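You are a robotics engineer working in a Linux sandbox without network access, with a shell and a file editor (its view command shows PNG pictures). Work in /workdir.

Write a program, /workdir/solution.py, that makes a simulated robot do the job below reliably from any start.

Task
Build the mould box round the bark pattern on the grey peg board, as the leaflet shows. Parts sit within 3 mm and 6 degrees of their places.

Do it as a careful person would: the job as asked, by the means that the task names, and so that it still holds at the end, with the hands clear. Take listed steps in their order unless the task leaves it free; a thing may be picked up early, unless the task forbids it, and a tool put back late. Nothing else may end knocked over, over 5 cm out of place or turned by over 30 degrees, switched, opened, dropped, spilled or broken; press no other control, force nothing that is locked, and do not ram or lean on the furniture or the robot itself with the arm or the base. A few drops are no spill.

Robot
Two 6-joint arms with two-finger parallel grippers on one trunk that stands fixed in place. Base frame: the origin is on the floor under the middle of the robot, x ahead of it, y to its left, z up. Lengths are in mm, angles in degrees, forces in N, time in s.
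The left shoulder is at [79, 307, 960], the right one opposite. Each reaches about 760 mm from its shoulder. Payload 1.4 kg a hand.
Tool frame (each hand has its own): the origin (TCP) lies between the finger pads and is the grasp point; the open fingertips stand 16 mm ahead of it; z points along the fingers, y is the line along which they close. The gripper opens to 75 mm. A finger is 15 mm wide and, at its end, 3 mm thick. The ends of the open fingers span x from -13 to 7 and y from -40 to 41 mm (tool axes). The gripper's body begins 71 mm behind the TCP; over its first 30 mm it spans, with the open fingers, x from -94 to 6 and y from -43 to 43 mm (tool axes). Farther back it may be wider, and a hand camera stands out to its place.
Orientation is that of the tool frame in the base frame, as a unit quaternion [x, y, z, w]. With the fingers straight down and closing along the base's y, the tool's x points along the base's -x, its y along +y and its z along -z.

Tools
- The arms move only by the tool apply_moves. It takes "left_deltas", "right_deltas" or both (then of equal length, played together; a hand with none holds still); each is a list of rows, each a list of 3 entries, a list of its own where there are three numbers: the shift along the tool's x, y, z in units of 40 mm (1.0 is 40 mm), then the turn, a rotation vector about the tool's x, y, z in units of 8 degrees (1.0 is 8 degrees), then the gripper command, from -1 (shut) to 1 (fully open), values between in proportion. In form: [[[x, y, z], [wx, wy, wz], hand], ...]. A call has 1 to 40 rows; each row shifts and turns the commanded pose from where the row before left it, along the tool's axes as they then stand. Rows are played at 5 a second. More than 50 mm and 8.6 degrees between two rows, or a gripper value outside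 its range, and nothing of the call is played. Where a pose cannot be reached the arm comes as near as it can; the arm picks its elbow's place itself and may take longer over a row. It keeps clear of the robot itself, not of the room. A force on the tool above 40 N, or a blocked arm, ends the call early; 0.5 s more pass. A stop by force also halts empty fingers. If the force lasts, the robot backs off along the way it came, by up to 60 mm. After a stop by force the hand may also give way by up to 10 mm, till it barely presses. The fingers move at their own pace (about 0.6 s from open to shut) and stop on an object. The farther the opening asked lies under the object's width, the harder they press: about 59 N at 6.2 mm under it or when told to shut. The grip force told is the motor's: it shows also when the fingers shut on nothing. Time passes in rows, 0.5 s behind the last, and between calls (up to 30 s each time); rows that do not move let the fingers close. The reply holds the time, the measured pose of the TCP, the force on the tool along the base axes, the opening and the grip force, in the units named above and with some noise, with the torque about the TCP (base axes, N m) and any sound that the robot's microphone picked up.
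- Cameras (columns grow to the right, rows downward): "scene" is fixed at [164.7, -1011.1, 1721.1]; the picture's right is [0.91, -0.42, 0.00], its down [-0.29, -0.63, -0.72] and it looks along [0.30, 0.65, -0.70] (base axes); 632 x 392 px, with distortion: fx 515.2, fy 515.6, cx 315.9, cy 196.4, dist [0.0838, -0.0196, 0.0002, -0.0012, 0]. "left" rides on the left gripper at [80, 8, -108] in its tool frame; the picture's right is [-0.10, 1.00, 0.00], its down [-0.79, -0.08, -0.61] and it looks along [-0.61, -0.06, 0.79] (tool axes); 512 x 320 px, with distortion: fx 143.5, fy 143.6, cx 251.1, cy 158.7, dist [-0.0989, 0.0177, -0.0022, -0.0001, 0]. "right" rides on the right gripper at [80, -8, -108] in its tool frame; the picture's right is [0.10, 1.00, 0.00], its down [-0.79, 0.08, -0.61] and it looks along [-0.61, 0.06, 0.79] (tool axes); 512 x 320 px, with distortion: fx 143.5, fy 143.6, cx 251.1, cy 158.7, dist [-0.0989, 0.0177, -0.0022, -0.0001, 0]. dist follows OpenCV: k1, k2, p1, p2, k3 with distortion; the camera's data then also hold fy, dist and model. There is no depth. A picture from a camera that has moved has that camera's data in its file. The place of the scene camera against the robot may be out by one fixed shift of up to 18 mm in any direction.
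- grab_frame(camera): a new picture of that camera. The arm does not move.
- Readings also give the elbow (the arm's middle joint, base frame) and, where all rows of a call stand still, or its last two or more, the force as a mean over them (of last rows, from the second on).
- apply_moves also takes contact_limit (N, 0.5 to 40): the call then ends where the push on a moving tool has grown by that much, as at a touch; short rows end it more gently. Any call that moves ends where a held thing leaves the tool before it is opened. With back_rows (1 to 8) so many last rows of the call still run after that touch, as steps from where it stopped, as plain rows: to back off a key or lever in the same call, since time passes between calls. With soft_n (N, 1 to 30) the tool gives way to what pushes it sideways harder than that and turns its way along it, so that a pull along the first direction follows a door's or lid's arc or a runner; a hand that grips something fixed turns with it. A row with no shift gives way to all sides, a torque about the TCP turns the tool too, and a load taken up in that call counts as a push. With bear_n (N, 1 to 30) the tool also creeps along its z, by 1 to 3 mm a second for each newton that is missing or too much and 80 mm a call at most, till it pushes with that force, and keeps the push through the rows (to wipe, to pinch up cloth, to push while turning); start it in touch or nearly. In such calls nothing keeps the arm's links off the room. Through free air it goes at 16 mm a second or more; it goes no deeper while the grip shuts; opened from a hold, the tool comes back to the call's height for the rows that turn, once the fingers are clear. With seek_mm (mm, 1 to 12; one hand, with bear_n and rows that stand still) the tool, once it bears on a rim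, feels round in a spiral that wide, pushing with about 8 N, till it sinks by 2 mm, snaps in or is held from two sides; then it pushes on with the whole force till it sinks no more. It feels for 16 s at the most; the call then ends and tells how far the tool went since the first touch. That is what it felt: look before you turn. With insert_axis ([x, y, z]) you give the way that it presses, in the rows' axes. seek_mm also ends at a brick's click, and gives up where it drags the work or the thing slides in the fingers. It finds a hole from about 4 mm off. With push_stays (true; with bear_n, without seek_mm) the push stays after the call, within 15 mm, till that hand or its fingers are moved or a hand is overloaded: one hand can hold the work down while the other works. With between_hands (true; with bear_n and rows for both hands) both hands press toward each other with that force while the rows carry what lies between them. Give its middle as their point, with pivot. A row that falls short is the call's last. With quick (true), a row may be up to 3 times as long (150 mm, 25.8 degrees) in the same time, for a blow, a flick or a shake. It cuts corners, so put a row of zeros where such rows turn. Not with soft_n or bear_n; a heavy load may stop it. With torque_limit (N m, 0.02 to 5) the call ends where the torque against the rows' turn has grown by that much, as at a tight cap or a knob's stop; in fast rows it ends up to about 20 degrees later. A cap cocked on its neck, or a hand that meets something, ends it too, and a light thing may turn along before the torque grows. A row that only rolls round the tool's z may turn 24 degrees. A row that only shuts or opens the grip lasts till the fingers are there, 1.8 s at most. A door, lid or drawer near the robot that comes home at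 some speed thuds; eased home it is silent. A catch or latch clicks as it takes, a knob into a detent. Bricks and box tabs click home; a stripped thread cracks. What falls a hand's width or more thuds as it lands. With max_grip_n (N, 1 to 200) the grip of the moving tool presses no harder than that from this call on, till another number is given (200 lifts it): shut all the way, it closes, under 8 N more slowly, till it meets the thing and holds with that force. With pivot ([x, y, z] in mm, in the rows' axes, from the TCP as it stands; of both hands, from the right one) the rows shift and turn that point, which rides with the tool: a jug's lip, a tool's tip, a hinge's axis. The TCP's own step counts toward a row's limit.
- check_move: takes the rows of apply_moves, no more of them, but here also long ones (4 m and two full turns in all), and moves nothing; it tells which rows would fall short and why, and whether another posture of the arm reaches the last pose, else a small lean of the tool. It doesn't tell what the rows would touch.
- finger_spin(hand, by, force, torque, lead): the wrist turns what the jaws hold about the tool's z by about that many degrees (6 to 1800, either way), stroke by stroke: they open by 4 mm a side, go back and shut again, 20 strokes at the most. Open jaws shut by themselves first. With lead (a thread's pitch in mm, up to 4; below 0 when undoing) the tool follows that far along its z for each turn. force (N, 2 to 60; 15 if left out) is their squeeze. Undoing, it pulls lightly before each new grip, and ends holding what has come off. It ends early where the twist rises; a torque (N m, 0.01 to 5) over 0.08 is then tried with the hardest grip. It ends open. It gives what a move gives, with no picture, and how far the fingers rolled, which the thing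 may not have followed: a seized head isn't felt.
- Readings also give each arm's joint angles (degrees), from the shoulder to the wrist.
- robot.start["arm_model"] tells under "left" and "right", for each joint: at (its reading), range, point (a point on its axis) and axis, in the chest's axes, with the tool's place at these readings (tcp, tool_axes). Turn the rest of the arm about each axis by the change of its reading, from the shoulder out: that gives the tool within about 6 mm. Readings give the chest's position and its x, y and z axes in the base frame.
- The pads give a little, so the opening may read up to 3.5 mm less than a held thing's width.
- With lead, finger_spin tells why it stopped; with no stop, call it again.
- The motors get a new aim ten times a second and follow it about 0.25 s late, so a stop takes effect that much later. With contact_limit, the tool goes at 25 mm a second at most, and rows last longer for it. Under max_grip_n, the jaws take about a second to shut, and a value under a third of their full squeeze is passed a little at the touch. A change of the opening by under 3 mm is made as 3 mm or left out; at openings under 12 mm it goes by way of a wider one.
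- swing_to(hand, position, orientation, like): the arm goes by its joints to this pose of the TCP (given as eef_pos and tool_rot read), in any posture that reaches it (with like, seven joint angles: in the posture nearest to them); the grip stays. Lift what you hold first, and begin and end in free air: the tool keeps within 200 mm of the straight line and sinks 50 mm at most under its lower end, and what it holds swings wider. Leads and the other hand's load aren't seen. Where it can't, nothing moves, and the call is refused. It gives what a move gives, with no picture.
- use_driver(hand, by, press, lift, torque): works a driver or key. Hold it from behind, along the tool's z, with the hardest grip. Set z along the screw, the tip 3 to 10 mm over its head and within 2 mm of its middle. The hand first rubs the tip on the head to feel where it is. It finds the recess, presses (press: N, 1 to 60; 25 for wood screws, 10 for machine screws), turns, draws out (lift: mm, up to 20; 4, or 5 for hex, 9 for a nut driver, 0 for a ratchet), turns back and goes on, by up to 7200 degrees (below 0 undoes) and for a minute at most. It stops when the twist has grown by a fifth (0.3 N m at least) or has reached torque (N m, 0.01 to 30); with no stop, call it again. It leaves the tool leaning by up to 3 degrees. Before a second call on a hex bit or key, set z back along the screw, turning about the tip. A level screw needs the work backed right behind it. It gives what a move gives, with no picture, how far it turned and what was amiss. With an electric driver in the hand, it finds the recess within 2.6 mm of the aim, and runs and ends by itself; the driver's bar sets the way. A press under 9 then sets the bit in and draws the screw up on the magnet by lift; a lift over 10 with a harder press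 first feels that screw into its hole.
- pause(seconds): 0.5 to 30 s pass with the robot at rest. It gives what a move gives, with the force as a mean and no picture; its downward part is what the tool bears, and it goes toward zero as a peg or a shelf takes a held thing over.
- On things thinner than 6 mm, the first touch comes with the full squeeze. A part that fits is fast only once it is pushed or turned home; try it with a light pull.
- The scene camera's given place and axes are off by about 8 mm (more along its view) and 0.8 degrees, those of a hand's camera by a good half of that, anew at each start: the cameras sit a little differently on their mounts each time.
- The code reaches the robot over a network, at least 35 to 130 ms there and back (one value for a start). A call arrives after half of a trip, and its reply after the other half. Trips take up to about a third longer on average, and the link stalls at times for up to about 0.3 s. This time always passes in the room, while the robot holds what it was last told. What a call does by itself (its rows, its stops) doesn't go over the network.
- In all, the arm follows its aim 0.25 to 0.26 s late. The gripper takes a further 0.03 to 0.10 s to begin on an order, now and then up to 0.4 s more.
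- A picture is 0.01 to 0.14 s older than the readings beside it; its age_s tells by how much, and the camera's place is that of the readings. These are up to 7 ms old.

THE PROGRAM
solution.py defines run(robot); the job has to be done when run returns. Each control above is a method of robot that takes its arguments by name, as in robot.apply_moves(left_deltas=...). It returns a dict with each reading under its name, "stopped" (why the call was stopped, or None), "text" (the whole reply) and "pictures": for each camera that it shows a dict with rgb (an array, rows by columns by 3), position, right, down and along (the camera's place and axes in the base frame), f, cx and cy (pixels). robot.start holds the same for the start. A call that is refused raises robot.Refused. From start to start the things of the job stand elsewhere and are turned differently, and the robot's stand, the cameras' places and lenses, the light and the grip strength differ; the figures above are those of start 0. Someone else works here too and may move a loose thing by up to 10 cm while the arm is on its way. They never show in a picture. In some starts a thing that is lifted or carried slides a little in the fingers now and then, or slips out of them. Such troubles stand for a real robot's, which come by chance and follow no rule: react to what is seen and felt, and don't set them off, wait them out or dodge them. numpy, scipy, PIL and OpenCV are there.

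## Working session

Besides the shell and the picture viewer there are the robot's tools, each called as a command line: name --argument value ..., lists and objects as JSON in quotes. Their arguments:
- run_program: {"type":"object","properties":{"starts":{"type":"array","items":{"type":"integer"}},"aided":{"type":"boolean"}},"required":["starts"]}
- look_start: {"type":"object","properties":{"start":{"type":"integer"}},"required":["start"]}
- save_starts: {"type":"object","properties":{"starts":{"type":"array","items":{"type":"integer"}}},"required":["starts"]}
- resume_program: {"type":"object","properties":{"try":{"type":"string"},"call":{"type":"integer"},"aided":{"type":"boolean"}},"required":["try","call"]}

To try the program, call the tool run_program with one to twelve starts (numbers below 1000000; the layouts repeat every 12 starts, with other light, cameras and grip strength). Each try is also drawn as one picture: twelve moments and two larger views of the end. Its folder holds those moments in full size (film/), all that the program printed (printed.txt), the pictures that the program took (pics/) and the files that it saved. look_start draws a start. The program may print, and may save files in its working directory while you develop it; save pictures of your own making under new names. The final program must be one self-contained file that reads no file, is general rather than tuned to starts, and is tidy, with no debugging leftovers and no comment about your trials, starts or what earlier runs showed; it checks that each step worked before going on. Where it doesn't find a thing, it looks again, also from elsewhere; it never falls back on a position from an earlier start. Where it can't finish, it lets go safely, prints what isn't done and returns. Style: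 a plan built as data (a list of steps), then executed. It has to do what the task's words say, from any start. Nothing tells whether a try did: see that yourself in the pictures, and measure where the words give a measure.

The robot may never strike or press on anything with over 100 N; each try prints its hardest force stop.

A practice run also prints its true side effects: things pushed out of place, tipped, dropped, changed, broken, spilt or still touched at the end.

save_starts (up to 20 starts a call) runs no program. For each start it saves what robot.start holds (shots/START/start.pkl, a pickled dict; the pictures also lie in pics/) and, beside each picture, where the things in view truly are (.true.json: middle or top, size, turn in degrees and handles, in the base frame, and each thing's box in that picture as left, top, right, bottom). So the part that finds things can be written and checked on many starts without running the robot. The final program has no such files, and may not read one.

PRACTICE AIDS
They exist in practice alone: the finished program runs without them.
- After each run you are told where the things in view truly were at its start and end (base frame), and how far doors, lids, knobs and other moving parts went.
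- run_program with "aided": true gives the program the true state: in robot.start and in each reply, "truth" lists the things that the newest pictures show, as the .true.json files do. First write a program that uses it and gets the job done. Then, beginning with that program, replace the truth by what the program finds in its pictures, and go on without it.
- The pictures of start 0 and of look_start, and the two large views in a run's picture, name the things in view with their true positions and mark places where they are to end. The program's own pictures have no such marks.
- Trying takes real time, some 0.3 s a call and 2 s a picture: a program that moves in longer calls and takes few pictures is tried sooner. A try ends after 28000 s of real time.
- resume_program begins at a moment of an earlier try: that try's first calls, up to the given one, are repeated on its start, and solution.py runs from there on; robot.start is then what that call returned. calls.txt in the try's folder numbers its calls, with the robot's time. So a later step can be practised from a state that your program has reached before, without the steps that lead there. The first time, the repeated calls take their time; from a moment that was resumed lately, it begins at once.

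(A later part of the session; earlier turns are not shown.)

```bash
cd /workdir && ls && wc -l src/*.py x/*.py && ls runs && cat src/a_geometry.py src/b_shapes.py
```

```text
build.sh
cal.py
cal2.py
cal3.py
cal4.py
cal5.py
debug.txt
dev.py
e1.py
fit1.pkl
fit1.py
hyper.pkl
hyper.py
hyper2.pkl
hyper3.py
lib.py
mock.py
mont.py
pics
plan_test.py
rep.py
runs
shots
show.py
solution.py
src
start0
t.py
t2.py
t3.py
th.pkl
v
vis0.py
vis1.py
x
  180 src/a_geometry.py
  140 src/b_shapes.py
  220 src/c_vision.py
  198 src/d_world.py
  154 src/e_arm.py
  120 src/f_eyes.py
  211 src/g_planning.py
  197 src/j_job.py
   27 x/aided.py
   69 x/dbg.py
   26 x/survey.py
 1542 total
002_start1
003_start0
005_start10
006_start10
007_start19
007_start3
007_start7
008_start2
009_start0
009_start1
009_start10
009_start11
009_start2
009_start3
009_start4
009_start5
009_start6
009_start7
009_start8
009_start9
010_start0
011_start1
011_start4
011_start9
012_start10
013_start10
014_start13
014_start15
014_start17
"""Builds the mould box of the leaflet on the peg board.

The hand cameras find the parts and fit edge models to them.  Every fit feeds one Kalman
filter that holds the poses of the parts and the errors of both arms, so the arms are
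calibrated while they work.  Lengths are in mm and angles in degrees.
"""
from copy import copy
from dataclasses import dataclass, replace
from functools import cache
from itertools import product

import cv2
import numpy as np
from scipy.optimize import linear_sum_assignment
from scipy.spatial.transform import Rotation

# ---------------------------------------------------------------------------- poses

DEG = np.pi / 180
UP = np.array([0.0, 0.0, 1.0])
EYE = np.eye(4)


class Failure(Exception):
    """An action did not have the result it should have."""


def rx(angle):
    c, s = np.cos(angle * DEG), np.sin(angle * DEG)
    return np.array([[1, 0, 0], [0, c, -s], [0, s, c]])


def ry(angle):
    c, s = np.cos(angle * DEG), np.sin(angle * DEG)
    return np.array([[c, 0, s], [0, 1, 0], [-s, 0, c]])


def rz(angle):
    c, s = np.cos(angle * DEG), np.sin(angle * DEG)
    return np.array([[c, -s, 0], [s, c, 0], [0, 0, 1]])


def pose(place=(0, 0, 0), turn=None):
    T = np.eye(4)
    T[:3, 3] = place
    if turn is not None:
        T[:3, :3] = turn
    return T


def inv(T):
    return pose(-T[:3, :3].T @ T[:3, 3], T[:3, :3].T)


def apply(T, points):
    return np.asarray(points, float) @ T[:3, :3].T + T[:3, 3]


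def shifted(T, shift):
    """T moved along the axes of the frame it is given in."""
    return pose(T[:3, 3] + shift, T[:3, :3])


def raised(T, height):
    return shifted(T, height * UP)


def twist(v):
    """The pose for a shift v[:3] and a rotation vector v[3:]."""
    return pose(v[:3], cv2.Rodrigues(np.asarray(v[3:], float) * DEG)[0])


def untwist(T):
    return np.r_[T[:3, 3], Rotation.from_matrix(T[:3, :3]).as_rotvec() / DEG]


def adjoint(T):
    """Maps a small twist in T's own frame to the frame T is given in."""
    A = np.zeros((6, 6))
    A[:3, :3] = A[3:, 3:] = T[:3, :3]
    A[:3, 3:] = np.cross(T[:3, 3], T[:3, :3].T).T * DEG
    return A


def between(A, B, part):
    return A @ twist(untwist(inv(A) @ B) * part)


def norm(v):
    return np.linalg.norm(v, axis=-1)


def unit(v):
    return v / (norm(v)[..., None] + 1e-12)


def wrapped(angle, period=360):
    return (angle + period / 2) % period - period / 2


def heading(v):
    return np.arctan2(v[..., 1], v[..., 0]) / DEG


def angle_between(a, b):
    return np.arccos(np.clip(unit(a) @ unit(b), -1, 1)) / DEG


def downward(yaw, pitch):
    """Tool axes for fingers that point down and lean by pitch toward the heading yaw."""
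    return rz(yaw) @ ry(180 - pitch)


# ----------------------------------------------------------------------- kinematics

SIDE = {"right": -1, "left": 1}
UPPER_ARM, FOREARM, WRIST, SHOULDER_OUT, ELBOW_ZERO = 264.0, 252.24, 74.0, 20.0, 13.765
WRIST_TO_TCP = np.array([44.0, 0.0, 166.3])
JOINT_LOW = np.array([-140, -85, 14, -86, -84, -116])
JOINT_HIGH = np.array([140, 115, 170, 86, 84, 116])


def shoulder(hand):
    return np.array([60.0, 300.0 * SIDE[hand], 960.0])


def joint_frames(hand, q):
    """A point on each joint's axis, the axes, and the tool's pose."""
    base, turret = shoulder(hand), rz(q[0])
    upper = base + SHOULDER_OUT * turret[:, 0]
    elbow = upper + UPPER_ARM * turret @ ry(q[1])[:, 2]
    fore = elbow + FOREARM * turret @ ry(q[1] + q[2] - ELBOW_ZERO)[:, 2]
    link = turret @ ry(q[1] + q[2] + q[3])
    wrist = fore + WRIST * link[:, 2]
    R = link @ rx(q[4]) @ rz(q[5])
    points = np.array([base, upper, elbow, fore, wrist, wrist])
    axes = np.array([UP, turret[:, 1], turret[:, 1], turret[:, 1], link[:, 0], R[:, 2]])
    return points, axes, pose(wrist + R @ WRIST_TO_TCP, R)


def forward(hand, q):
    return joint_frames(hand, q)[2]


def inverse(hand, T):
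    """Joint angles for one or many tool poses, and the reach that is left over."""
    R = T[..., :3, :3]
    wrist = T[..., :3, 3] - R @ WRIST_TO_TCP - shoulder(hand)
    turret = heading(wrist)
    c, s = np.cos(turret * DEG)[..., None], np.sin(turret * DEG)[..., None]
    out, across = c * R[..., 0, :] + s * R[..., 1, :], c * R[..., 1, :] - s * R[..., 0, :]
    link = np.arctan2(out[..., 2], R[..., 2, 2]) % (2 * np.pi)
    r = norm(wrist[..., :2]) - SHOULDER_OUT - WRIST * np.sin(link)
    z = wrist[..., 2] - WRIST * np.cos(link)
    span = np.hypot(r, z)
    bend = np.arccos(np.clip((span ** 2 - UPPER_ARM ** 2 - FOREARM ** 2) / (2 * UPPER_ARM * FOREARM), -1, 1))
    upper = np.arctan2(r, z) - np.arctan2(FOREARM * np.sin(bend), UPPER_ARM + FOREARM * np.cos(bend))
    elbow = bend + ELBOW_ZERO * DEG
    q = np.stack([turret * DEG, upper, elbow, link - upper - elbow, np.arcsin(np.clip(-across[..., 2], -1, 1)),
                  np.arctan2(across[..., 0], across[..., 1])], -1) / DEG
    return q, UPPER_ARM + FOREARM - span


def gravity_torques(points, axes, tool):
    R = tool[:3, :3]
    masses = np.array([1.3, 1.0, 0.45, 0.45, 0.35, 0.55])
    places = np.array([(points[1] + points[2]) / 2, (points[2] + points[3]) / 2, points[3], points[4],
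                       points[4] + 30 * R[:, 2], points[4] + R @ [8, 0, 85]])
    carried = np.array([2, 3, 3, 4, 5, 6])[None] > np.arange(6)[:, None]
    levers = ((places[None] - points[:, None]) * (carried * masses)[..., None]).sum(1)
    return (np.cross(levers, -9.81e-3 * UP) * axes).sum(1)


def camera_mount(hand):
    s = SIDE[hand]
    u, _, vt = np.linalg.svd(np.array([[-0.0975 * s, 0.9952, 0], [-0.7865, -0.077 * s, -0.6128],
                                       [-0.6098, -0.0597 * s, 0.7903]]).T)
    return pose([79.85, 7.85 * s, -107.85], u @ vt)


# --------------------------------------------------------------------------- shapes

CONVEX, CONCAVE, SMOOTH, DRAWN = range(4)


def rect(length, width, x=0.0, y=0.0):
    return np.array([[-1, -1], [1, -1], [1, 1], [-1, 1]]) * [length / 2, width / 2] + [x, y]


def circle(diameter, x=0.0, y=0.0, corners=16):
    a = np.arange(corners) * 2 * np.pi / corners
    return np.c_[np.cos(a), np.sin(a)] * diameter / 2 / np.sqrt(np.sinc(2 / corners)) + [x, y]


def prism(outline, z0, z1, trust=(1, 1, 1), smooth=False, frame=EYE):
    """Edges (start, end, two face normals, kind, trust); trust is for top, sides and foot."""
    P = np.array(outline, float)
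    Q = np.roll(P, -1, 0)
    normals = unit(np.c_[(Q - P)[:, 1], (P - Q)[:, 0], np.zeros(len(P))])
    edges = []
    for i, n in enumerate(normals):
        kind = SMOOTH if smooth else CONCAVE if np.cross(normals[i - 1], n)[2] < 0 else CONVEX
        edges += [(np.r_[P[i], z1], np.r_[Q[i], z1], UP, n, CONVEX, trust[0]),
                  (np.r_[P[i], z0], np.r_[P[i], z1], normals[i - 1], n, kind, trust[1]),
                  (np.r_[P[i], z0], np.r_[Q[i], z0], -UP, n, CONVEX, trust[2])]
    R = frame[:3, :3]
    return [(apply(frame, a), apply(frame, b), R @ m, R @ n, k, t) for a, b, m, n, k, t in edges if t]


def drawn(outline, z, trust=1.0):
    """The edges of a mark on a face that looks up."""
    P = np.c_[outline, np.full(len(outline), z)]
    return [(a, b, UP, np.cross(unit(b - a), UP), DRAWN, trust) for a, b in zip(P, np.roll(P, -1, 0))]


def box(length, width, z0, z1, x=0.0, y=0.0):
    return [[x - length / 2, y - width / 2, z0], [x + length / 2, y + width / 2, z1]]


class Shape:
    """Edges for the fit, and boxes that stand for the body."""

    def __init__(self, edges, boxes):
        self.start, self.end, self.face, self.other, self.kind, self.trust = map(np.array, zip(*edges))
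        self.boxes = np.array(boxes, float)
        self.low, self.high = self.boxes[:, 0].min(0), self.boxes[:, 1].max(0)
        self.middle = (self.low + self.high) / 2
        self.corners = np.array(list(product(*zip(self.low, self.high))))
        self.skin = np.concatenate([box_points(b, 9) for b in self.boxes])


def joined(shapes_and_poses):
    """One shape from several that stand square to each other."""
    edges, boxes = [], []
    for shape, T in shapes_and_poses:
        R = T[:3, :3]
        edges += zip(apply(T, shape.start), apply(T, shape.end), shape.face @ R.T, shape.other @ R.T, shape.kind, shape.trust)
        boxes += list(np.sort(apply(pose(T[:3, 3], rz(90 * round(heading(R[:, 0]) / 90))), shape.boxes), 1))
    return Shape(edges, boxes)


def box_points(limits, step):
    """Points on the faces of a box."""
    lines = [np.linspace(a, b, int(np.ceil((b - a) / step)) + 1) for a, b in zip(*limits)]
    P = np.stack(np.meshgrid(*lines), -1).reshape(-1, 3)
    return P[(np.isclose(P, limits[0]) | np.isclose(P, limits[1])).any(1)]


BOARD_TOP, NOTCH_BOTTOM, LUG, PIN_NECK = 22.0, 54.0, 6.0, 51.0
PEGS = [(-70, -50), (70, -50), (70, 50), (-70, 50)]
SPRUE_HOLE, VENT_HOLE = -22.0, 24.0


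def board_shape():
    edges, boxes = prism(rect(210, 169.6), 3.6, BOARD_TOP, (1, 1, 0.5)), [box(210, 170, 3.6, BOARD_TOP)]
    for x, y in PEGS:
        edges += prism(rect(9.5, 9.5, x, y), BOARD_TOP, 43.6, (0.4, 0.6, 0.3))
        boxes.append(box(10, 10, BOARD_TOP, 44, x, y))
    return Shape(edges, boxes)


def post_shape():
    """The grooves open toward +x and +y."""
    outline = [(-12.6, -15), (15, -15), (15, -5), (8, -5), (8, 5), (15, 5), (15, 15), (5, 15), (5, 8), (-5, 8),
               (-5, 15), (-15, 15), (-15, -12.6)]
    boxes = [[[-14.5, -14.5, 0], [8, 8, 66]], [[-12, -15, 0], [15, -5, 66]], [[-15, -12, 0], [-5, 15, 66]],
             [[5, 5, 0], [15, 15, 66]]]
    return Shape(prism(outline, 0, 66, (1, 0.6, 0.4)), boxes)


def notched_wall_shape():
    n, z = 12.6, NOTCH_BOTTOM
    outline = [(-41, 0), (41, 0), (41, 62), (n, 62), (n, z), (-n, z), (-n, 62), (-41, 62)]
    boxes = [box(82, 9, 0, z), [[-41, -4.5, z - 1], [-n, 4.5, 62]], [[n, -4.5, z - 1], [41, 4.5, 62]]]
    return Shape(prism(outline, -4.5, 4.5, frame=pose(turn=rx(90))), boxes)


def bridge_shape():
    edges = prism(rect(164, 24), LUG, 20, (1, 1, 0.6)) + drawn(circle(20.8, SPRUE_HOLE), 20)
    edges += drawn(circle(12.3, SPRUE_HOLE), 20, 1.5) + drawn(circle(6.4, VENT_HOLE), 20, 1.5)
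    return Shape(edges, [box(164, 24, LUG, 20), box(6, 20, 0, LUG, -79), box(6, 20, 0, LUG, 79)])


def pin_shape(head, shaft, taper):
    edges = prism(circle(head), PIN_NECK, 68, smooth=True)
    edges += prism(circle(shaft), taper, PIN_NECK, (0, 1, 0), smooth=True)
    return Shape(edges, [box(head * 0.7, head * 0.7, PIN_NECK, 68), box(shaft * 0.7, shaft * 0.7, 0, PIN_NECK + 1)])


def plain_shape(length, width, height):
    return Shape(prism(rect(length, width), 0, height, (1, 1, 0.6)), [box(length, width, 0, height)])


SHAPES = {"board": board_shape(), "pattern": plain_shape(76, 52, 13.4), "post": post_shape(),
          "long wall": plain_shape(122, 9, 62), "notched wall": notched_wall_shape(), "bridge": bridge_shape(),
          "sprue pin": pin_shape(21.3, 11, 14), "vent pin": pin_shape(13.5, 5.5, 6),
          "pin block": plain_shape(120, 50, 36), "rack": plain_shape(194, 110, 19.5)}

# A finger's outline as its camera sees it: tool x, distance outward from the pad, tool z.
FINGER_INNER = np.array([[-4.0, 0.3, 16.3], [-12.2, 0.2, 7.6], [-17.5, 0.4, 2.0], [-22.8, 0.8, -3.6],
                         [-30.8, 1.5, -11.7], [-38.2, 2.0, -20.6], [-42.5, 2.2, -26.8]])
FINGER_OUTER = np.array([[6.8, 2.6, 15.5], [6.9, 3.7, 7.2], [6.9, 4.9, -0.3], [7.0, 7.4, -10.7], [7.0, 9.0, -17.3],
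                         [7.1, 12.9, -26.0], [7.1, 16.2, -34.0], [7.2, 21.1, -45.3], [7.3, 23.0, -53.3], [7.3, 24.2, -60.0]])


def finger_outlines(opening):
    return [[(line + [0, opening / 2, 0]) * [1, side, 1] for line in (FINGER_INNER, FINGER_OUTER)]
            for side in (-1, 1)]


def fingers_shape(opening):
    """The outline of both fingers, in the tool's frame."""
    toward, edges = unit(np.array([1.0, 0, -1])), []
    for side, (inner, outer) in zip((-1, 1), finger_outlines(opening)):
        for line, out in ((inner, -side), (outer[:-1], side)):
            edges += [(a, b, toward, np.array([0, out, 0]), DRAWN, 1) for a, b in zip(line, line[1:])]
        edges.append((inner[0], outer[0], toward, UP, DRAWN, 1))
    return Shape(edges, [box(1, 1, 900, 901)])
```

```bash
cd /workdir && cat src/c_vision.py
```

```text
# --------------------------------------------------------------------------- vision


def sample(image, uv):
    uv = uv.astype(np.float32)
    return cv2.remap(image, uv[..., 0], uv[..., 1], cv2.INTER_CUBIC, borderMode=cv2.BORDER_REPLICATE)


def blur(image, sigma):
    return cv2.GaussianBlur(image, (0, 0), sigma)


class View:
    """One picture of a hand's camera, with its colours measured against the table's."""

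    def __init__(self, picture, arm):
        self.lens = {key: picture[key] for key in ("f", "fy", "cx", "cy", "dist")}
        self.rgb = np.asarray(picture["rgb"], np.float32)
        self.arm, self.joints, self.lag, self.opening = arm, arm.joints, arm.lag, arm.opening
        self.camera, self.free, self.colour, self.tensors = None, None, None, {}

    def project(self, points):
        lens = self.lens
        k1, k2, p1, p2, k3 = lens["dist"]
        depth = np.maximum(points[..., 2], 1.0)
        x, y = np.clip(points[..., 0] / depth, -6, 6), np.clip(points[..., 1] / depth, -6, 6)
        r = x * x + y * y
        scale = 1 + r * (k1 + r * (k2 + r * k3))
        return np.stack([lens["f"] * (x * scale + 2 * p1 * x * y + p2 * (r + 2 * x * x)) + lens["cx"],
                         lens["fy"] * (y * scale + p1 * (r + 2 * y * y) + 2 * p2 * x * y) + lens["cy"]], -1)

    def shows(self, points, mask=None):
        """Pixels of points in the camera's frame, and which of them the hand leaves free."""
        uv = self.project(points)
        mask = self.free if mask is None else mask
        pixel = np.clip(np.rint(uv), 0, [mask.shape[1] - 1, mask.shape[0] - 1]).astype(int)
        return uv, mask[pixel[..., 1], pixel[..., 0]] & (points[..., 2] > 15)

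    def mask_hand(self, mount):
        """Marks the pixels that the hand covers, and those of its near finger faces alone."""
        to_camera, half = inv(mount), self.opening / 2
        masks = np.zeros((2,) + self.rgb.shape[:2], np.uint8)
        body = [[7, -half - 24, -58], [7, half + 24, -58], [-10, half + 24, -150], [-10, -half - 24, -150]]
        for side, (inner, outer) in zip((-1, 1), finger_outlines(self.opening)):
            rim = [[7, side * half, -60], [7, side * half, 16]]
            for mask, outlines in zip(masks, ([np.r_[inner[::-1], outer], np.r_[rim, outer]], [np.r_[rim, outer]])):
                for outline in outlines + [np.array(body)]:
                    dense = np.concatenate([np.linspace(a, b, 4) for a, b in zip(outline, np.roll(outline, -1, 0))])
                    cv2.fillPoly(mask, [np.rint(self.project(apply(to_camera, dense))).astype(np.int32)], 1)
        masks[:, :1] = masks[:, -1:] = masks[:, :, :1] = masks[:, :, -1:] = 1
        self.free, self.free_between = (cv2.dilate(m, np.ones((5, 5), np.uint8)) == 0 for m in masks)

    def balance(self, wood):
        """Channels: lightness, blueness and redness; the table reads about (1, 0, 0)."""
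        r, g, b = np.moveaxis(self.rgb / np.float32(wood), -1, 0)
        self.colour = np.dstack([(r + g + b) / 3, b - r, 1.5 * (r + 0.4 * b - 1.4 * g)])

    def edge_map(self, scale):
        """The colour gradient's structure tensor at a scale in pixels."""
        if scale not in self.tensors:
            smooth = blur(self.colour, scale)
            gain = np.hypot(scale, 1.0) * 2.5 / 8
            gx, gy = cv2.Sobel(smooth, -1, 1, 0) * gain, cv2.Sobel(smooth, -1, 0, 1) * gain
            self.tensors[scale] = np.dstack([(gx * gx).sum(-1), (gx * gy).sum(-1), (gy * gy).sum(-1)])
        return self.tensors[scale]


def hidden(eye, points, boxes, grow):
    """Which points lie behind one of the boxes, seen from the eye."""
    rays = points - eye
    rays = np.where(abs(rays) < 1e-9, 1e-9, rays)
    a, b = (boxes[:, None, 0] - grow - eye) / rays, (boxes[:, None, 1] + grow - eye) / rays
    enter, leave = np.minimum(a, b).max(-1), np.maximum(a, b).min(-1)
    return ((enter < leave) & (enter < 1) & (leave > 0)).any(0)


@dataclass
class EdgePoints:
    edge: np.ndarray
    place: np.ndarray
    uv: np.ndarray
    normal: np.ndarray
    trust: np.ndarray

    def __len__(self):
        return len(self.edge)


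def edge_points(view, shape, T, blockers=(), mask=None):
    """Points about 2 px apart on the edges that the view shows of a shape at T (camera frame)."""
    eye = inv(T)[:3, 3]
    toward = unit(eye - (shape.start + shape.end) / 2)
    front, also = (toward * shape.face).sum(1) > 0, (toward * shape.other).sum(1) > 0
    edges = np.nonzero(np.choose(shape.kind, [front | also, front & also, front ^ also, front]))[0]
    span = shape.end[edges] - shape.start[edges]
    middle = apply(T, shape.start[edges] + span / 2)
    pixels = np.clip(norm(view.project(middle + 0.01 * span @ T[:3, :3].T) - view.project(middle)) * 100, 0.01, 300)
    margin = np.where((shape.kind[edges] == DRAWN) | (norm(span) < 5), 0, 1.0)
    counts = np.rint(np.maximum(pixels - 2 * margin, 0) / 2 + 0.2).astype(int)
    owner = np.repeat(np.arange(len(edges)), counts)
    rank = np.arange(len(owner)) - np.repeat(np.cumsum(counts) - counts, counts)
    part = (margin[owner] + (rank + 0.5) / counts[owner] * (pixels - 2 * margin)[owner]) / pixels[owner]
    places = shape.start[edges][owner] + part[:, None] * span[owner]
    uv, seen = view.shows(apply(T, places), mask)
    seen &= ~hidden(eye, places, shape.boxes, -0.3)
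    for to_camera, boxes in blockers:
        relative = inv(to_camera) @ T
        seen &= ~hidden(apply(relative, eye), apply(relative, places), boxes, 0.2)
    edge, places, uv = edges[owner][seen], places[seen], uv[seen]
    along = unit(view.project(apply(T, places + 0.1 * unit(span[owner][seen]))) - uv)
    return EdgePoints(edge, places, uv, np.c_[along[:, 1], -along[:, 0]], shape.trust[edge])


def pixel_jacobian(view, T, places):
    """How the pixels of places move with a twist of the shape in its own frame."""
    uv = view.project(apply(T, places))
    return np.stack([(view.project(apply(T @ twist(e * 1e-3), places)) - uv) * 1e3 for e in np.eye(6)], -1)


def edge_scores(view, points, shifts, scale):
    """How well the points lie on edges of the picture, for each set of pixel shifts."""
    uv = (points.uv + shifts).astype(np.float32)
    xx, xy, yy = np.moveaxis(cv2.remap(view.edge_map(scale), uv[..., 0], uv[..., 1], cv2.INTER_LINEAR), -1, 0)
    nx, ny = points.normal.T
    across = np.maximum(xx * nx * nx + 2 * xy * nx * ny + yy * ny * ny, 0)
    strength = np.sqrt(across)
    return (strength / (strength + 0.12) * (across / (xx + yy + 1e-5)) ** 2) @ points.trust / points.trust.sum()


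def search_pose(view, shape, T, spread, blockers, mask, rng):
    """Tries poses drawn from the spread (a covariance) and narrows in on the best; also tells how wide it began."""
    root, total, widest = np.linalg.cholesky(spread + 1e-9 * np.eye(6)), np.zeros(6), 0.0
    for width in (1.5, 0.7, 0.35, 0.17, 0.08):
        points = edge_points(view, shape, T, blockers, mask)
        if len(points) < 8:
            break
        J = pixel_jacobian(view, T, points.place) @ root
        blurred = width * np.median(norm(np.einsum("ni,nij->nj", points.normal, J)))
        widest = max(widest, blurred)
        if blurred < 0.5:
            break
        draws = np.r_[np.zeros((1, 6)), rng.normal(size=(1200, 6)) * width]
        scale = 0.7 if blurred < 3 else 1.4 if blurred < 7 else 2.8
        scores = edge_scores(view, points, np.einsum("nij,kj->kni", J, draws), scale)
        best = draws[np.argmax(scores - 0.002 * norm(total + draws) ** 2)]
        T, total = T @ twist(root @ best), total + best
    return T, widest


def edge_offsets(view, points, reach):
    """For each point, the offsets along its normal of the three strongest colour edges."""
    steps = np.arange(-reach - 1, reach + 1.01, 0.5)
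    line = points.uv[:, None] + steps[None, :, None] * points.normal[:, None]
    along = points.normal[:, None, ::-1] * [1, -1]
    profile = sum(sample(view.colour, line + k * along) for k in (-0.8, 0, 0.8)) / 3
    slope = norm(profile[:, 2:] - profile[:, :-2])
    inner = slope[:, 1:-1]
    peaks = np.where((inner >= slope[:, :-2]) & (inner > slope[:, 2:]), inner, 0)
    order, rows = np.argsort(-peaks, 1)[:, :3], np.arange(len(points))[:, None]
    a, b, c = slope[rows, order], slope[rows, order + 1], slope[rows, order + 2]
    offsets = steps[order + 2] + 0.5 * np.clip(0.5 * (a - c) / np.minimum(a - 2 * b + c, -1e-9), -1, 1)
    strength = peaks[rows, order]
    return offsets, np.where(strength > np.maximum(0.4 * strength[:, :1], 0.02), strength, 0)


@dataclass
class Fit:
    """A shape's pose in a camera's frame, with the edges' evidence as a quadratic about it."""
    pose: np.ndarray
    information: np.ndarray
    gradient: np.ndarray
    support: float
    score: float
    points: EdgePoints
    weights: np.ndarray
    errors: np.ndarray

    @property
    def merit(self):
        """The share of the edges that the picture bears out, less for only a few."""
        return self.support * len(self.points) / (len(self.points) + 6)


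def fit_pose(view, shape, expected, spread, blockers=(), mask=None):
    """Fits a shape to the view's edges near its expected pose; None if too little shows."""
    rng, best = np.random.default_rng(0), None
    for attempt in range(6):
        T, width = search_pose(view, shape, expected, spread, blockers, mask, rng)
        fit = refine_pose(view, shape, T, expected, spread, blockers, mask)
        if fit and (best is None or fit.merit > best.merit):
            best = fit
        if width < 4 + 3 * attempt or best and best.merit > 0.68:
            break
    return best


def refine_pose(view, shape, T, expected, spread, blockers, mask):
    prior = np.linalg.inv(2 * spread + 1e-8 * np.eye(6))
    for reach in (2.5, 1.5, 1.5):
        points = edge_points(view, shape, T, blockers, mask)
        if len(points) < 8:
            return None
        offsets, strength = edge_offsets(view, points, reach)
        J = np.einsum("ni,nij->nj", points.normal, pixel_jacobian(view, T, points.place))
        variance = 0.3 ** 2 + 0.25 ** 2 * np.bincount(points.edge)[points.edge] / 2
        away, step, rows = untwist(inv(expected) @ T), np.zeros(6), np.arange(len(points))
        for limit in (reach, 0.8 * reach, 1.1):
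            misses = np.where(strength > 0, (J @ step)[:, None] - offsets, 9)
            nearest = abs(misses).argmin(1)
            errors, found = misses[rows, nearest], strength[rows, nearest]
            weights = np.maximum(1 - (errors / limit) ** 2, 0) ** 2 * found ** 2 / (found ** 2 + 0.05 ** 2)
            scaled = J * (weights * points.trust / variance)[:, None]
            change = -np.linalg.solve(scaled.T @ J + prior, scaled.T @ errors + prior @ (away + step))
            step, errors = step + change, errors + J @ change
        score = edge_scores(view, points, (J @ step)[None, :, None] * points.normal, 0.7)[0]
        T = T @ twist(step)
    return Fit(T, scaled.T @ J, scaled.T @ errors, weights @ points.trust / points.trust.sum(), score,
               points, weights, errors)
```

```bash
cd /workdir && cat src/d_world.py src/e_arm.py
```

```text
# ---------------------------------------------------------------------- world model

TABLE_HEIGHT = 740.0
# How far a joint's command leads before the joint overcomes its friction.
PLAY = np.array([0.28, 0.8, 0.6, 0.48, 0.46, 0.4])
# An arm's true joint angles differ from the readings by: a fixed offset, sag under gravity, backlash against
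# the motion, backlash with gravity, a share of the angle itself, flex under a push, and a rest that changes
# with the posture.
ERROR_MEAN = np.array([[0.08, 0.82, -0.66, -0.41, 0.2, 0.5], [0, -0.01, 0.09, 0.27, 0.04, 0],
                       [-0.16, -0.04, -0.01, -0.02, -0.07, -0.04], [0, 0, 0, 0.08, 0.05, 0.18],
                       [0, 0.58, 0.27, 0.11, -0.19, 0], [-0.06, -0.1, -0.07, -0.06, -0.06, -0.04], [0, 0, 0, 0, 0, 0]])
ERROR_SPREAD = np.array([[0.6, 0.3, 0.4, 2.4, 1.9, 2.3], [0, 0.015, 0.025, 0.06, 0.1, 0],
                         [0.02, 0.02, 0.01, 0.01, 0.02, 0.02], [0, 0, 0, 0.04, 0.03, 0.05],
                         [0.1, 0.15, 0.15, 0.15, 0.15, 0.05], [0.04, 0.04, 0.03, 0.03, 0.04, 0.03],
                         [0.08, 0.07, 0.06, 0.09, 0.1, 0.09]])
JITTER = np.array([0.06, 0.03, 0.03, 0.05, 0.04, 0.04])
# Its shoulder is a little off and tilted, and this largely cancels the joints' errors at the fingertips.
BASE_MEAN, BASE_SPREAD = [-2.3, 0, 0, 0, -0.8, 0], [11, 4, 0.7, 0.1, 0.12, 0.05]
USUAL_JOINTS, TIP_SPREAD = np.array([0.0, 35, 80, 55, 0, 0]), 6.0
MOUNT_SPREAD = [3.5, 4, 6, 0.4, 0.4, 0.4]
FIT_FLOOR = np.diag(np.square([0.15, 0.15, 0.15, 0.05, 0.05, 0.05]))


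@dataclass(eq=False)
class Thing:
    """A part or fixture; its pose is kept against its parent: a thing, an arm, or None for the table."""
    kind: str
    slot: slice
    local: np.ndarray = None
    parent: object = None
    seat: np.ndarray = None
    lost: bool = False
    misses: int = 0

    @property
    def shape(self):
        return SHAPES[self.kind]


class World:
    """A Kalman filter over the table's height, the arms' errors and the things' poses."""

    def __init__(self):
        self.state, self.cover = np.zeros(0), np.zeros((0, 0))
        self.table_slot = self.allot([0], [4])
        self.arm_slot = {hand: self.allot(ERROR_MEAN.ravel(), ERROR_SPREAD.ravel()) for hand in SIDE}
        self.base_slot = {hand: self.allot(BASE_MEAN, BASE_SPREAD) for hand in SIDE}
        self.mount_slot = {hand: self.allot(np.zeros(6), MOUNT_SPREAD) for hand in SIDE}
        self.last_joints = {hand: np.zeros(6) for hand in SIDE}
        self.things = []
        for hand in SIDE:
            T, J = self.locate_tool(hand, USUAL_JOINTS, np.zeros(6))
            H = (adjoint(inv(T)) @ J)[:3]
            self.cover -= self.cover @ H.T @ np.linalg.solve(H @ self.cover @ H.T + TIP_SPREAD ** 2 * np.eye(3), H @ self.cover)

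    def allot(self, mean, spread):
        size = len(self.state)
        self.state = np.r_[self.state, mean]
        self.cover = np.pad(self.cover, (0, len(mean)))
        self.cover[size:, size:] = np.diag(np.square(spread))
        return slice(size, len(self.state))

    def add(self, kind, T, spread, parent=None):
        thing = Thing(kind, self.allot(np.zeros(6), np.zeros(6)))
        self.things.append(thing)
        self.put(thing, T, spread, parent)
        return thing

    def put(self, thing, T, spread, parent=None):
        """Starts a thing afresh at T; spread is six deviations in its own frame, or a covariance."""
        thing.parent, thing.local = parent, inv(self.locate(parent)[0]) @ T
        thing.seat, thing.lost, thing.misses = None, False, 0
        self.state[thing.slot] = self.cover[thing.slot] = self.cover[:, thing.slot] = 0
        self.loosen(thing, spread)

    def loosen(self, thing, spread):
        spread = np.asarray(spread, float)
        self.cover[thing.slot, thing.slot] += spread if spread.ndim == 2 else np.diag(spread ** 2)

    def riders(self, thing):
        """Everything that sits on a thing, or on something that does."""
        return [item for rider in self.things if rider.parent is thing for item in [rider] + self.riders(rider)]

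    def of_kind(self, *kinds):
        return [thing for thing in self.things if thing.kind in kinds]

    @property
    def table(self):
        return TABLE_HEIGHT + self.state[self.table_slot][0]

    def mount(self, hand):
        return camera_mount(hand) @ twist(self.state[self.mount_slot[hand]])

    def base(self, hand):
        """Takes poses of the arm as it is built to where they truly are."""
        return pose(shoulder(hand)) @ twist(self.state[self.base_slot[hand]]) @ pose(-shoulder(hand))

    def offsets(self, hand):
        return self.state[self.arm_slot[hand]][:6]

    def joint_errors(self, hand, joints, lag):
        """True joint angles less the readings, and the factors of the error terms in them."""
        torque = gravity_torques(*joint_frames(hand, joints))
        factors = np.array([np.ones(6), torque, np.tanh(lag / 0.15), np.tanh(torque / 0.05),
                            np.sin((joints - USUAL_JOINTS) * DEG), lag - np.clip(lag, -PLAY, PLAY), np.ones(6)])
        return (factors * self.state[self.arm_slot[hand]].reshape(-1, 6)).sum(0), factors

    def locate_tool(self, hand, joints, lag):
        errors, factors = self.joint_errors(hand, joints, lag)
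        points, axes, T = joint_frames(hand, joints + errors)
        screws = adjoint(self.base(hand)) @ np.c_[np.cross(points, axes) * DEG, axes].T
        J = np.zeros((6, len(self.state)))
        J[:, self.arm_slot[hand]] = np.tile(screws, len(factors)) * factors.ravel()
        J[:, self.base_slot[hand]] = adjoint(self.base(hand) @ pose(shoulder(hand)))
        return self.base(hand) @ T, J

    def locate(self, item):
        """The pose of the table, a thing, a hand or a view's camera, and its Jacobian by the state."""
        if item is None:
            J = np.zeros((6, len(self.state)))
            J[2, self.table_slot] = 1
            return pose(self.table * UP), J
        if isinstance(item, Thing):
            T, J = self.locate(item.parent)
            T = T @ item.local @ twist(self.state[item.slot])
            J[:, item.slot] += adjoint(T)
        elif isinstance(item, View):
            hand = item.arm.hand
            T, J = self.locate_tool(hand, item.joints, item.lag)
            T = T @ self.mount(hand)
            J[:, self.mount_slot[hand]] += adjoint(T)
        else:
            T, J = self.locate_tool(item.hand, item.joints, item.lag)
        return T, J

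    def pose(self, item):
        return self.locate(item)[0]

    def relative(self, item, frame):
        """The item's pose in the frame, and the Jacobian of its twist in its own axes."""
        (A, JA), (B, JB) = self.locate(item), self.locate(frame)
        return inv(B) @ A, adjoint(inv(A)) @ (JA - JB)

    def spread(self, item, frame):
        J = self.relative(item, frame)[1]
        return J @ self.cover @ J.T

    def begin(self, view):
        """Lets the posture's share of the arm's error change before a new picture is used."""
        hand = view.arm.hand
        rest = slice(self.arm_slot[hand].stop - 6, self.arm_slot[hand].stop)
        kept = np.exp(-norm(view.joints - self.last_joints[hand]) / 60)
        kept = np.minimum(kept, np.sqrt(1 - (JITTER / ERROR_SPREAD[-1]) ** 2))
        self.last_joints[hand] = view.joints
        self.state[rest] *= kept
        self.cover[rest] *= kept[:, None]
        self.cover[:, rest] *= kept
        self.cover[rest, rest] += np.diag((1 - kept ** 2) * ERROR_SPREAD[-1] ** 2)

    def blockers(self, view, but):
        to_camera = inv(self.pose(view))
        return [(to_camera @ self.pose(thing), thing.shape.boxes) for thing in self.things
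                if thing not in but and not thing.lost]

    def absorb(self, item, view, fit, gate=30.0):
        """Updates the state with a fit of the item, unless the fit is too surprising."""
        soften = np.linalg.inv(np.eye(6) + fit.information @ FIT_FLOOR)
        return self.update(item, view, fit.pose, soften @ fit.information, soften @ fit.gradient, gate)

    def fasten(self, thing, seat, play):
        """Notes that a thing sits in a seat of its parent, with this much play."""
        thing.seat = seat
        self.update(thing, thing.parent, seat, np.diag(1 / np.square(play)), np.zeros(6), np.inf)

    def update(self, item, frame, measured, information, gradient, gate):
        values, vectors = np.linalg.eigh((information + information.T) / 2)
        roots, rows = np.sqrt(values[values > 1e-5]), vectors[:, values > 1e-5].T
        before = self.state.copy()
        for _ in range(3):
            T, J = self.relative(item, frame)
            residual = roots * (rows @ untwist(inv(measured) @ T)) + rows @ gradient / roots
            H = roots[:, None] * (rows @ J)
            innovation = H @ (self.state - before) - residual
            weight = np.linalg.inv(H @ self.cover @ H.T + np.eye(len(roots)))
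            gain = self.cover @ H.T @ weight
            self.state = before + gain @ innovation
        self.surprise = innovation @ weight @ innovation
        if self.surprise > gate:
            self.state = before
            return False
        self.cover -= gain @ H @ self.cover
        self.cover = (self.cover + self.cover.T) / 2
        for thing in self.things:
            thing.local = thing.local @ twist(self.state[thing.slot])
            self.state[thing.slot] = 0
        return True


# ------------------------------------------------------------------------------ arms

FULL_OPENING = 75.0


class Arm:
    """Moves the true tool, making up for the arm's errors and for the friction in its joints."""

    def __init__(self, robot, world, hand):
        self.robot, self.world, self.hand = robot, world, hand
        self.play, self.grip, self.load = np.array([PLAY, PLAY]), 1.0, None
        self.read(robot.start)
        self.command = self.joints

    def read(self, reply):
        hand, mirror = self.hand, -SIDE[self.hand]
        self.angles = a = list(reply[hand + "_joint angles"])
        direct = np.array([mirror * a[0], a[1], a[3], a[4], mirror * (a[5] - 90), mirror * a[6]])
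        tool = pose(reply[hand + "_eef_pos"], Rotation.from_quat(reply[hand + "_tool_rot"]).as_matrix())
        self.joints = direct + np.clip((inverse(hand, tool)[0] - direct) / 2, -0.05, 0.05)
        self.opening, self.stopped = reply[hand + "_gripper_width"], reply.get("stopped")

    @property
    def lag(self):
        return self.command - self.joints

    @property
    def true_joints(self):
        return self.joints + self.world.joint_errors(self.hand, self.joints, self.lag)[0]

    @property
    def tool(self):
        return self.tool_at(self.true_joints)

    def tool_at(self, joints):
        return self.world.base(self.hand) @ forward(self.hand, joints)

    def joints_for(self, tools):
        return inverse(self.hand, inv(self.world.base(self.hand)) @ tools)[0]

    def margin(self, tools):
        """How far poses lie inside the arm's range, in mm of reach or degrees of a joint."""
        q, spare = inverse(self.hand, inv(self.world.base(self.hand)) @ tools)
        offsets = self.world.offsets(self.hand)
        room = np.minimum(q - JOINT_LOW - np.maximum(offsets, 0), JOINT_HIGH + np.minimum(offsets, 0) - q)
        return np.minimum(spare, np.delete(room, 2, -1).min(-1))

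    def eased(self, T):
        """T, or the pose nearest to it that the arm reaches by leaning the tool outward."""
        across = np.cross(unit((T[:3, 3] - shoulder(self.hand)) * [1, 1, 0]), UP)
        for lean in range(0, 40, 2):
            tilted = pose(T[:3, 3], Rotation.from_rotvec(across * lean * DEG).as_matrix() @ T[:3, :3])
            if self.margin(tilted) > 3:
                return tilted
        raise Failure(f"the {self.hand} arm cannot get there")

    def send(self, commands, rest=0, **options):
        """Plays commanded joint angles as rows, and then some rows that stand still."""
        rows, last, before = [], self.command, forward(self.hand, self.command)
        for command in commands:
            command = np.clip(command, JOINT_LOW - 2, JOINT_HIGH + 2)
            step = untwist(inv(before) @ forward(self.hand, command))
            count = int(max(norm(step[:3]) / 45, norm(step[3:]) / 8)) + 1
            for q in np.linspace(last, command, count + 1)[1:]:
                after = forward(self.hand, q)
                step, before = untwist(inv(before) @ after), after
                rows.append((q, [list(step[:3] / 40), list(step[3:] / 8), self.grip]))
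            last = command
        rows += [(last, [[0, 0, 0], [0, 0, 0], self.grip])] * rest
        for first in range(0, len(rows), 40):
            batch = rows[first:first + 40]
            self.read(self.robot.apply_moves(**{self.hand + "_deltas": [row for _, row in batch]}, **options))
            self.command = self.joints if self.stopped else batch[-1][0]
            if self.stopped:
                raise Failure(f"the {self.hand} arm {self.stopped}")

    def follow(self, path, learn=True, **options):
        """Takes the true joints along a path; a joint that turns back first crosses its play."""
        start, now, lag, commands = self.joints, self.true_joints, self.lag, []
        for goal in path:
            way = np.sign(goal - now) * (abs(goal - now) > 0.05)
            play = np.where(way > 0, self.play[1], self.play[0])
            lag = np.where(way != 0, way * np.maximum(way * lag, 0.9 * play), lag)
            now = np.where(way != 0, goal, now)
            commands.append(now - self.world.joint_errors(self.hand, now, lag)[0] + lag)
        self.send(commands, **options)
        turned = (self.joints - start) * np.sign(self.lag) > 0.08
        for j in np.nonzero(turned & learn)[0]:
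            side = int(self.lag[j] > 0)
            self.play[side, j] += 0.6 * (np.clip(abs(self.lag[j]), 0.3 * PLAY[j], 2.2 * PLAY[j]) - self.play[side, j])

    def line(self, goal, step=20.0, **options):
        """Moves the tool in a straight line."""
        start = self.tool
        change = untwist(inv(start) @ goal)
        count = int(max(norm(change[:3]) / step, norm(change[3:]) / 5)) + 1
        path = np.array([between(start, goal, k / count) for k in range(1, count + 1)])
        if self.margin(goal) < 0:
            raise Failure(f"the {self.hand} arm cannot reach that far")
        self.follow(self.joints_for(path), **options)

    def settle(self, goal, point=(0, 0, 0), within=0.45, tries=12):
        """Trims the joints until a point of the tool stands over its place; last with the wrist alone."""
        goal = inv(self.world.base(self.hand)) @ goal
        for attempt in range(tries):
            points, axes, tool = joint_frames(self.hand, self.true_joints)
            place = apply(tool, point)
            miss = np.r_[apply(goal, point) - place, untwist(pose(turn=goal[:3, :3] @ tool[:3, :3].T))[3:]]
            weights = np.array([1, 1, 0.25, 0.7, 0.7, 1.2])
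            allowed = within + 0.06 * attempt
            if norm(miss[:2]) < allowed and norm((miss * weights)[2:]) < 0.45 + allowed:
                return
            J = np.c_[np.cross(axes, place - points) * DEG, axes].T * weights[:, None]
            for used in ([3, 4, 5], [0, 3, 4, 5], [1, 3, 4, 5], [0, 1, 3, 4, 5], list(range(6))):
                change = np.zeros(6)
                change[used] = np.linalg.lstsq(J[:, used], miss * weights, rcond=None)[0]
                if norm(J @ change - miss * weights) < 0.3 + 0.05 * attempt:
                    break
            self.follow([self.true_joints + change], rest=1)

    def swing(self, goal, lowest=lambda tool: np.inf):
        """Moves by the joints, lifted wherever lowest(tool), the room under the hand, is negative."""
        start, end = self.true_joints, self.joints_for(goal)
        count = int(max(norm(goal[:3, 3] - self.tool[:3, 3]) / 36, abs(end - start).max() / 7)) + 1
        path = np.linspace(start, end, count + 1)[1:]
        for q in path[:-1]:
            tool = self.tool_at(q)
            lifted = raised(tool, max(0, -lowest(tool)))
            if self.margin(lifted) > 0:
                q[:] = self.joints_for(lifted)
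        self.follow(path, learn=False)
        self.anchor()

    def anchor(self):
        """Gives the command anew as an absolute pose, since rows only add to it."""
        T = forward(self.hand, self.command)
        try:
            self.read(self.robot.swing_to(hand=self.hand, position=list(T[:3, 3]), like=self.angles,
                                          orientation=list(Rotation.from_matrix(T[:3, :3]).as_quat())))
        except self.robot.Refused:
            pass

    def relax(self):
        """Takes the strain out of the joints."""
        self.send([self.joints])

    def open_to(self, opening):
        self.grip = float(np.clip(2 * opening / FULL_OPENING - 1, -1, 1))
        self.send([], rest=3)

    def photograph(self):
        return View(self.robot.grab_frame(camera=self.hand)["pictures"][self.hand], self)
```

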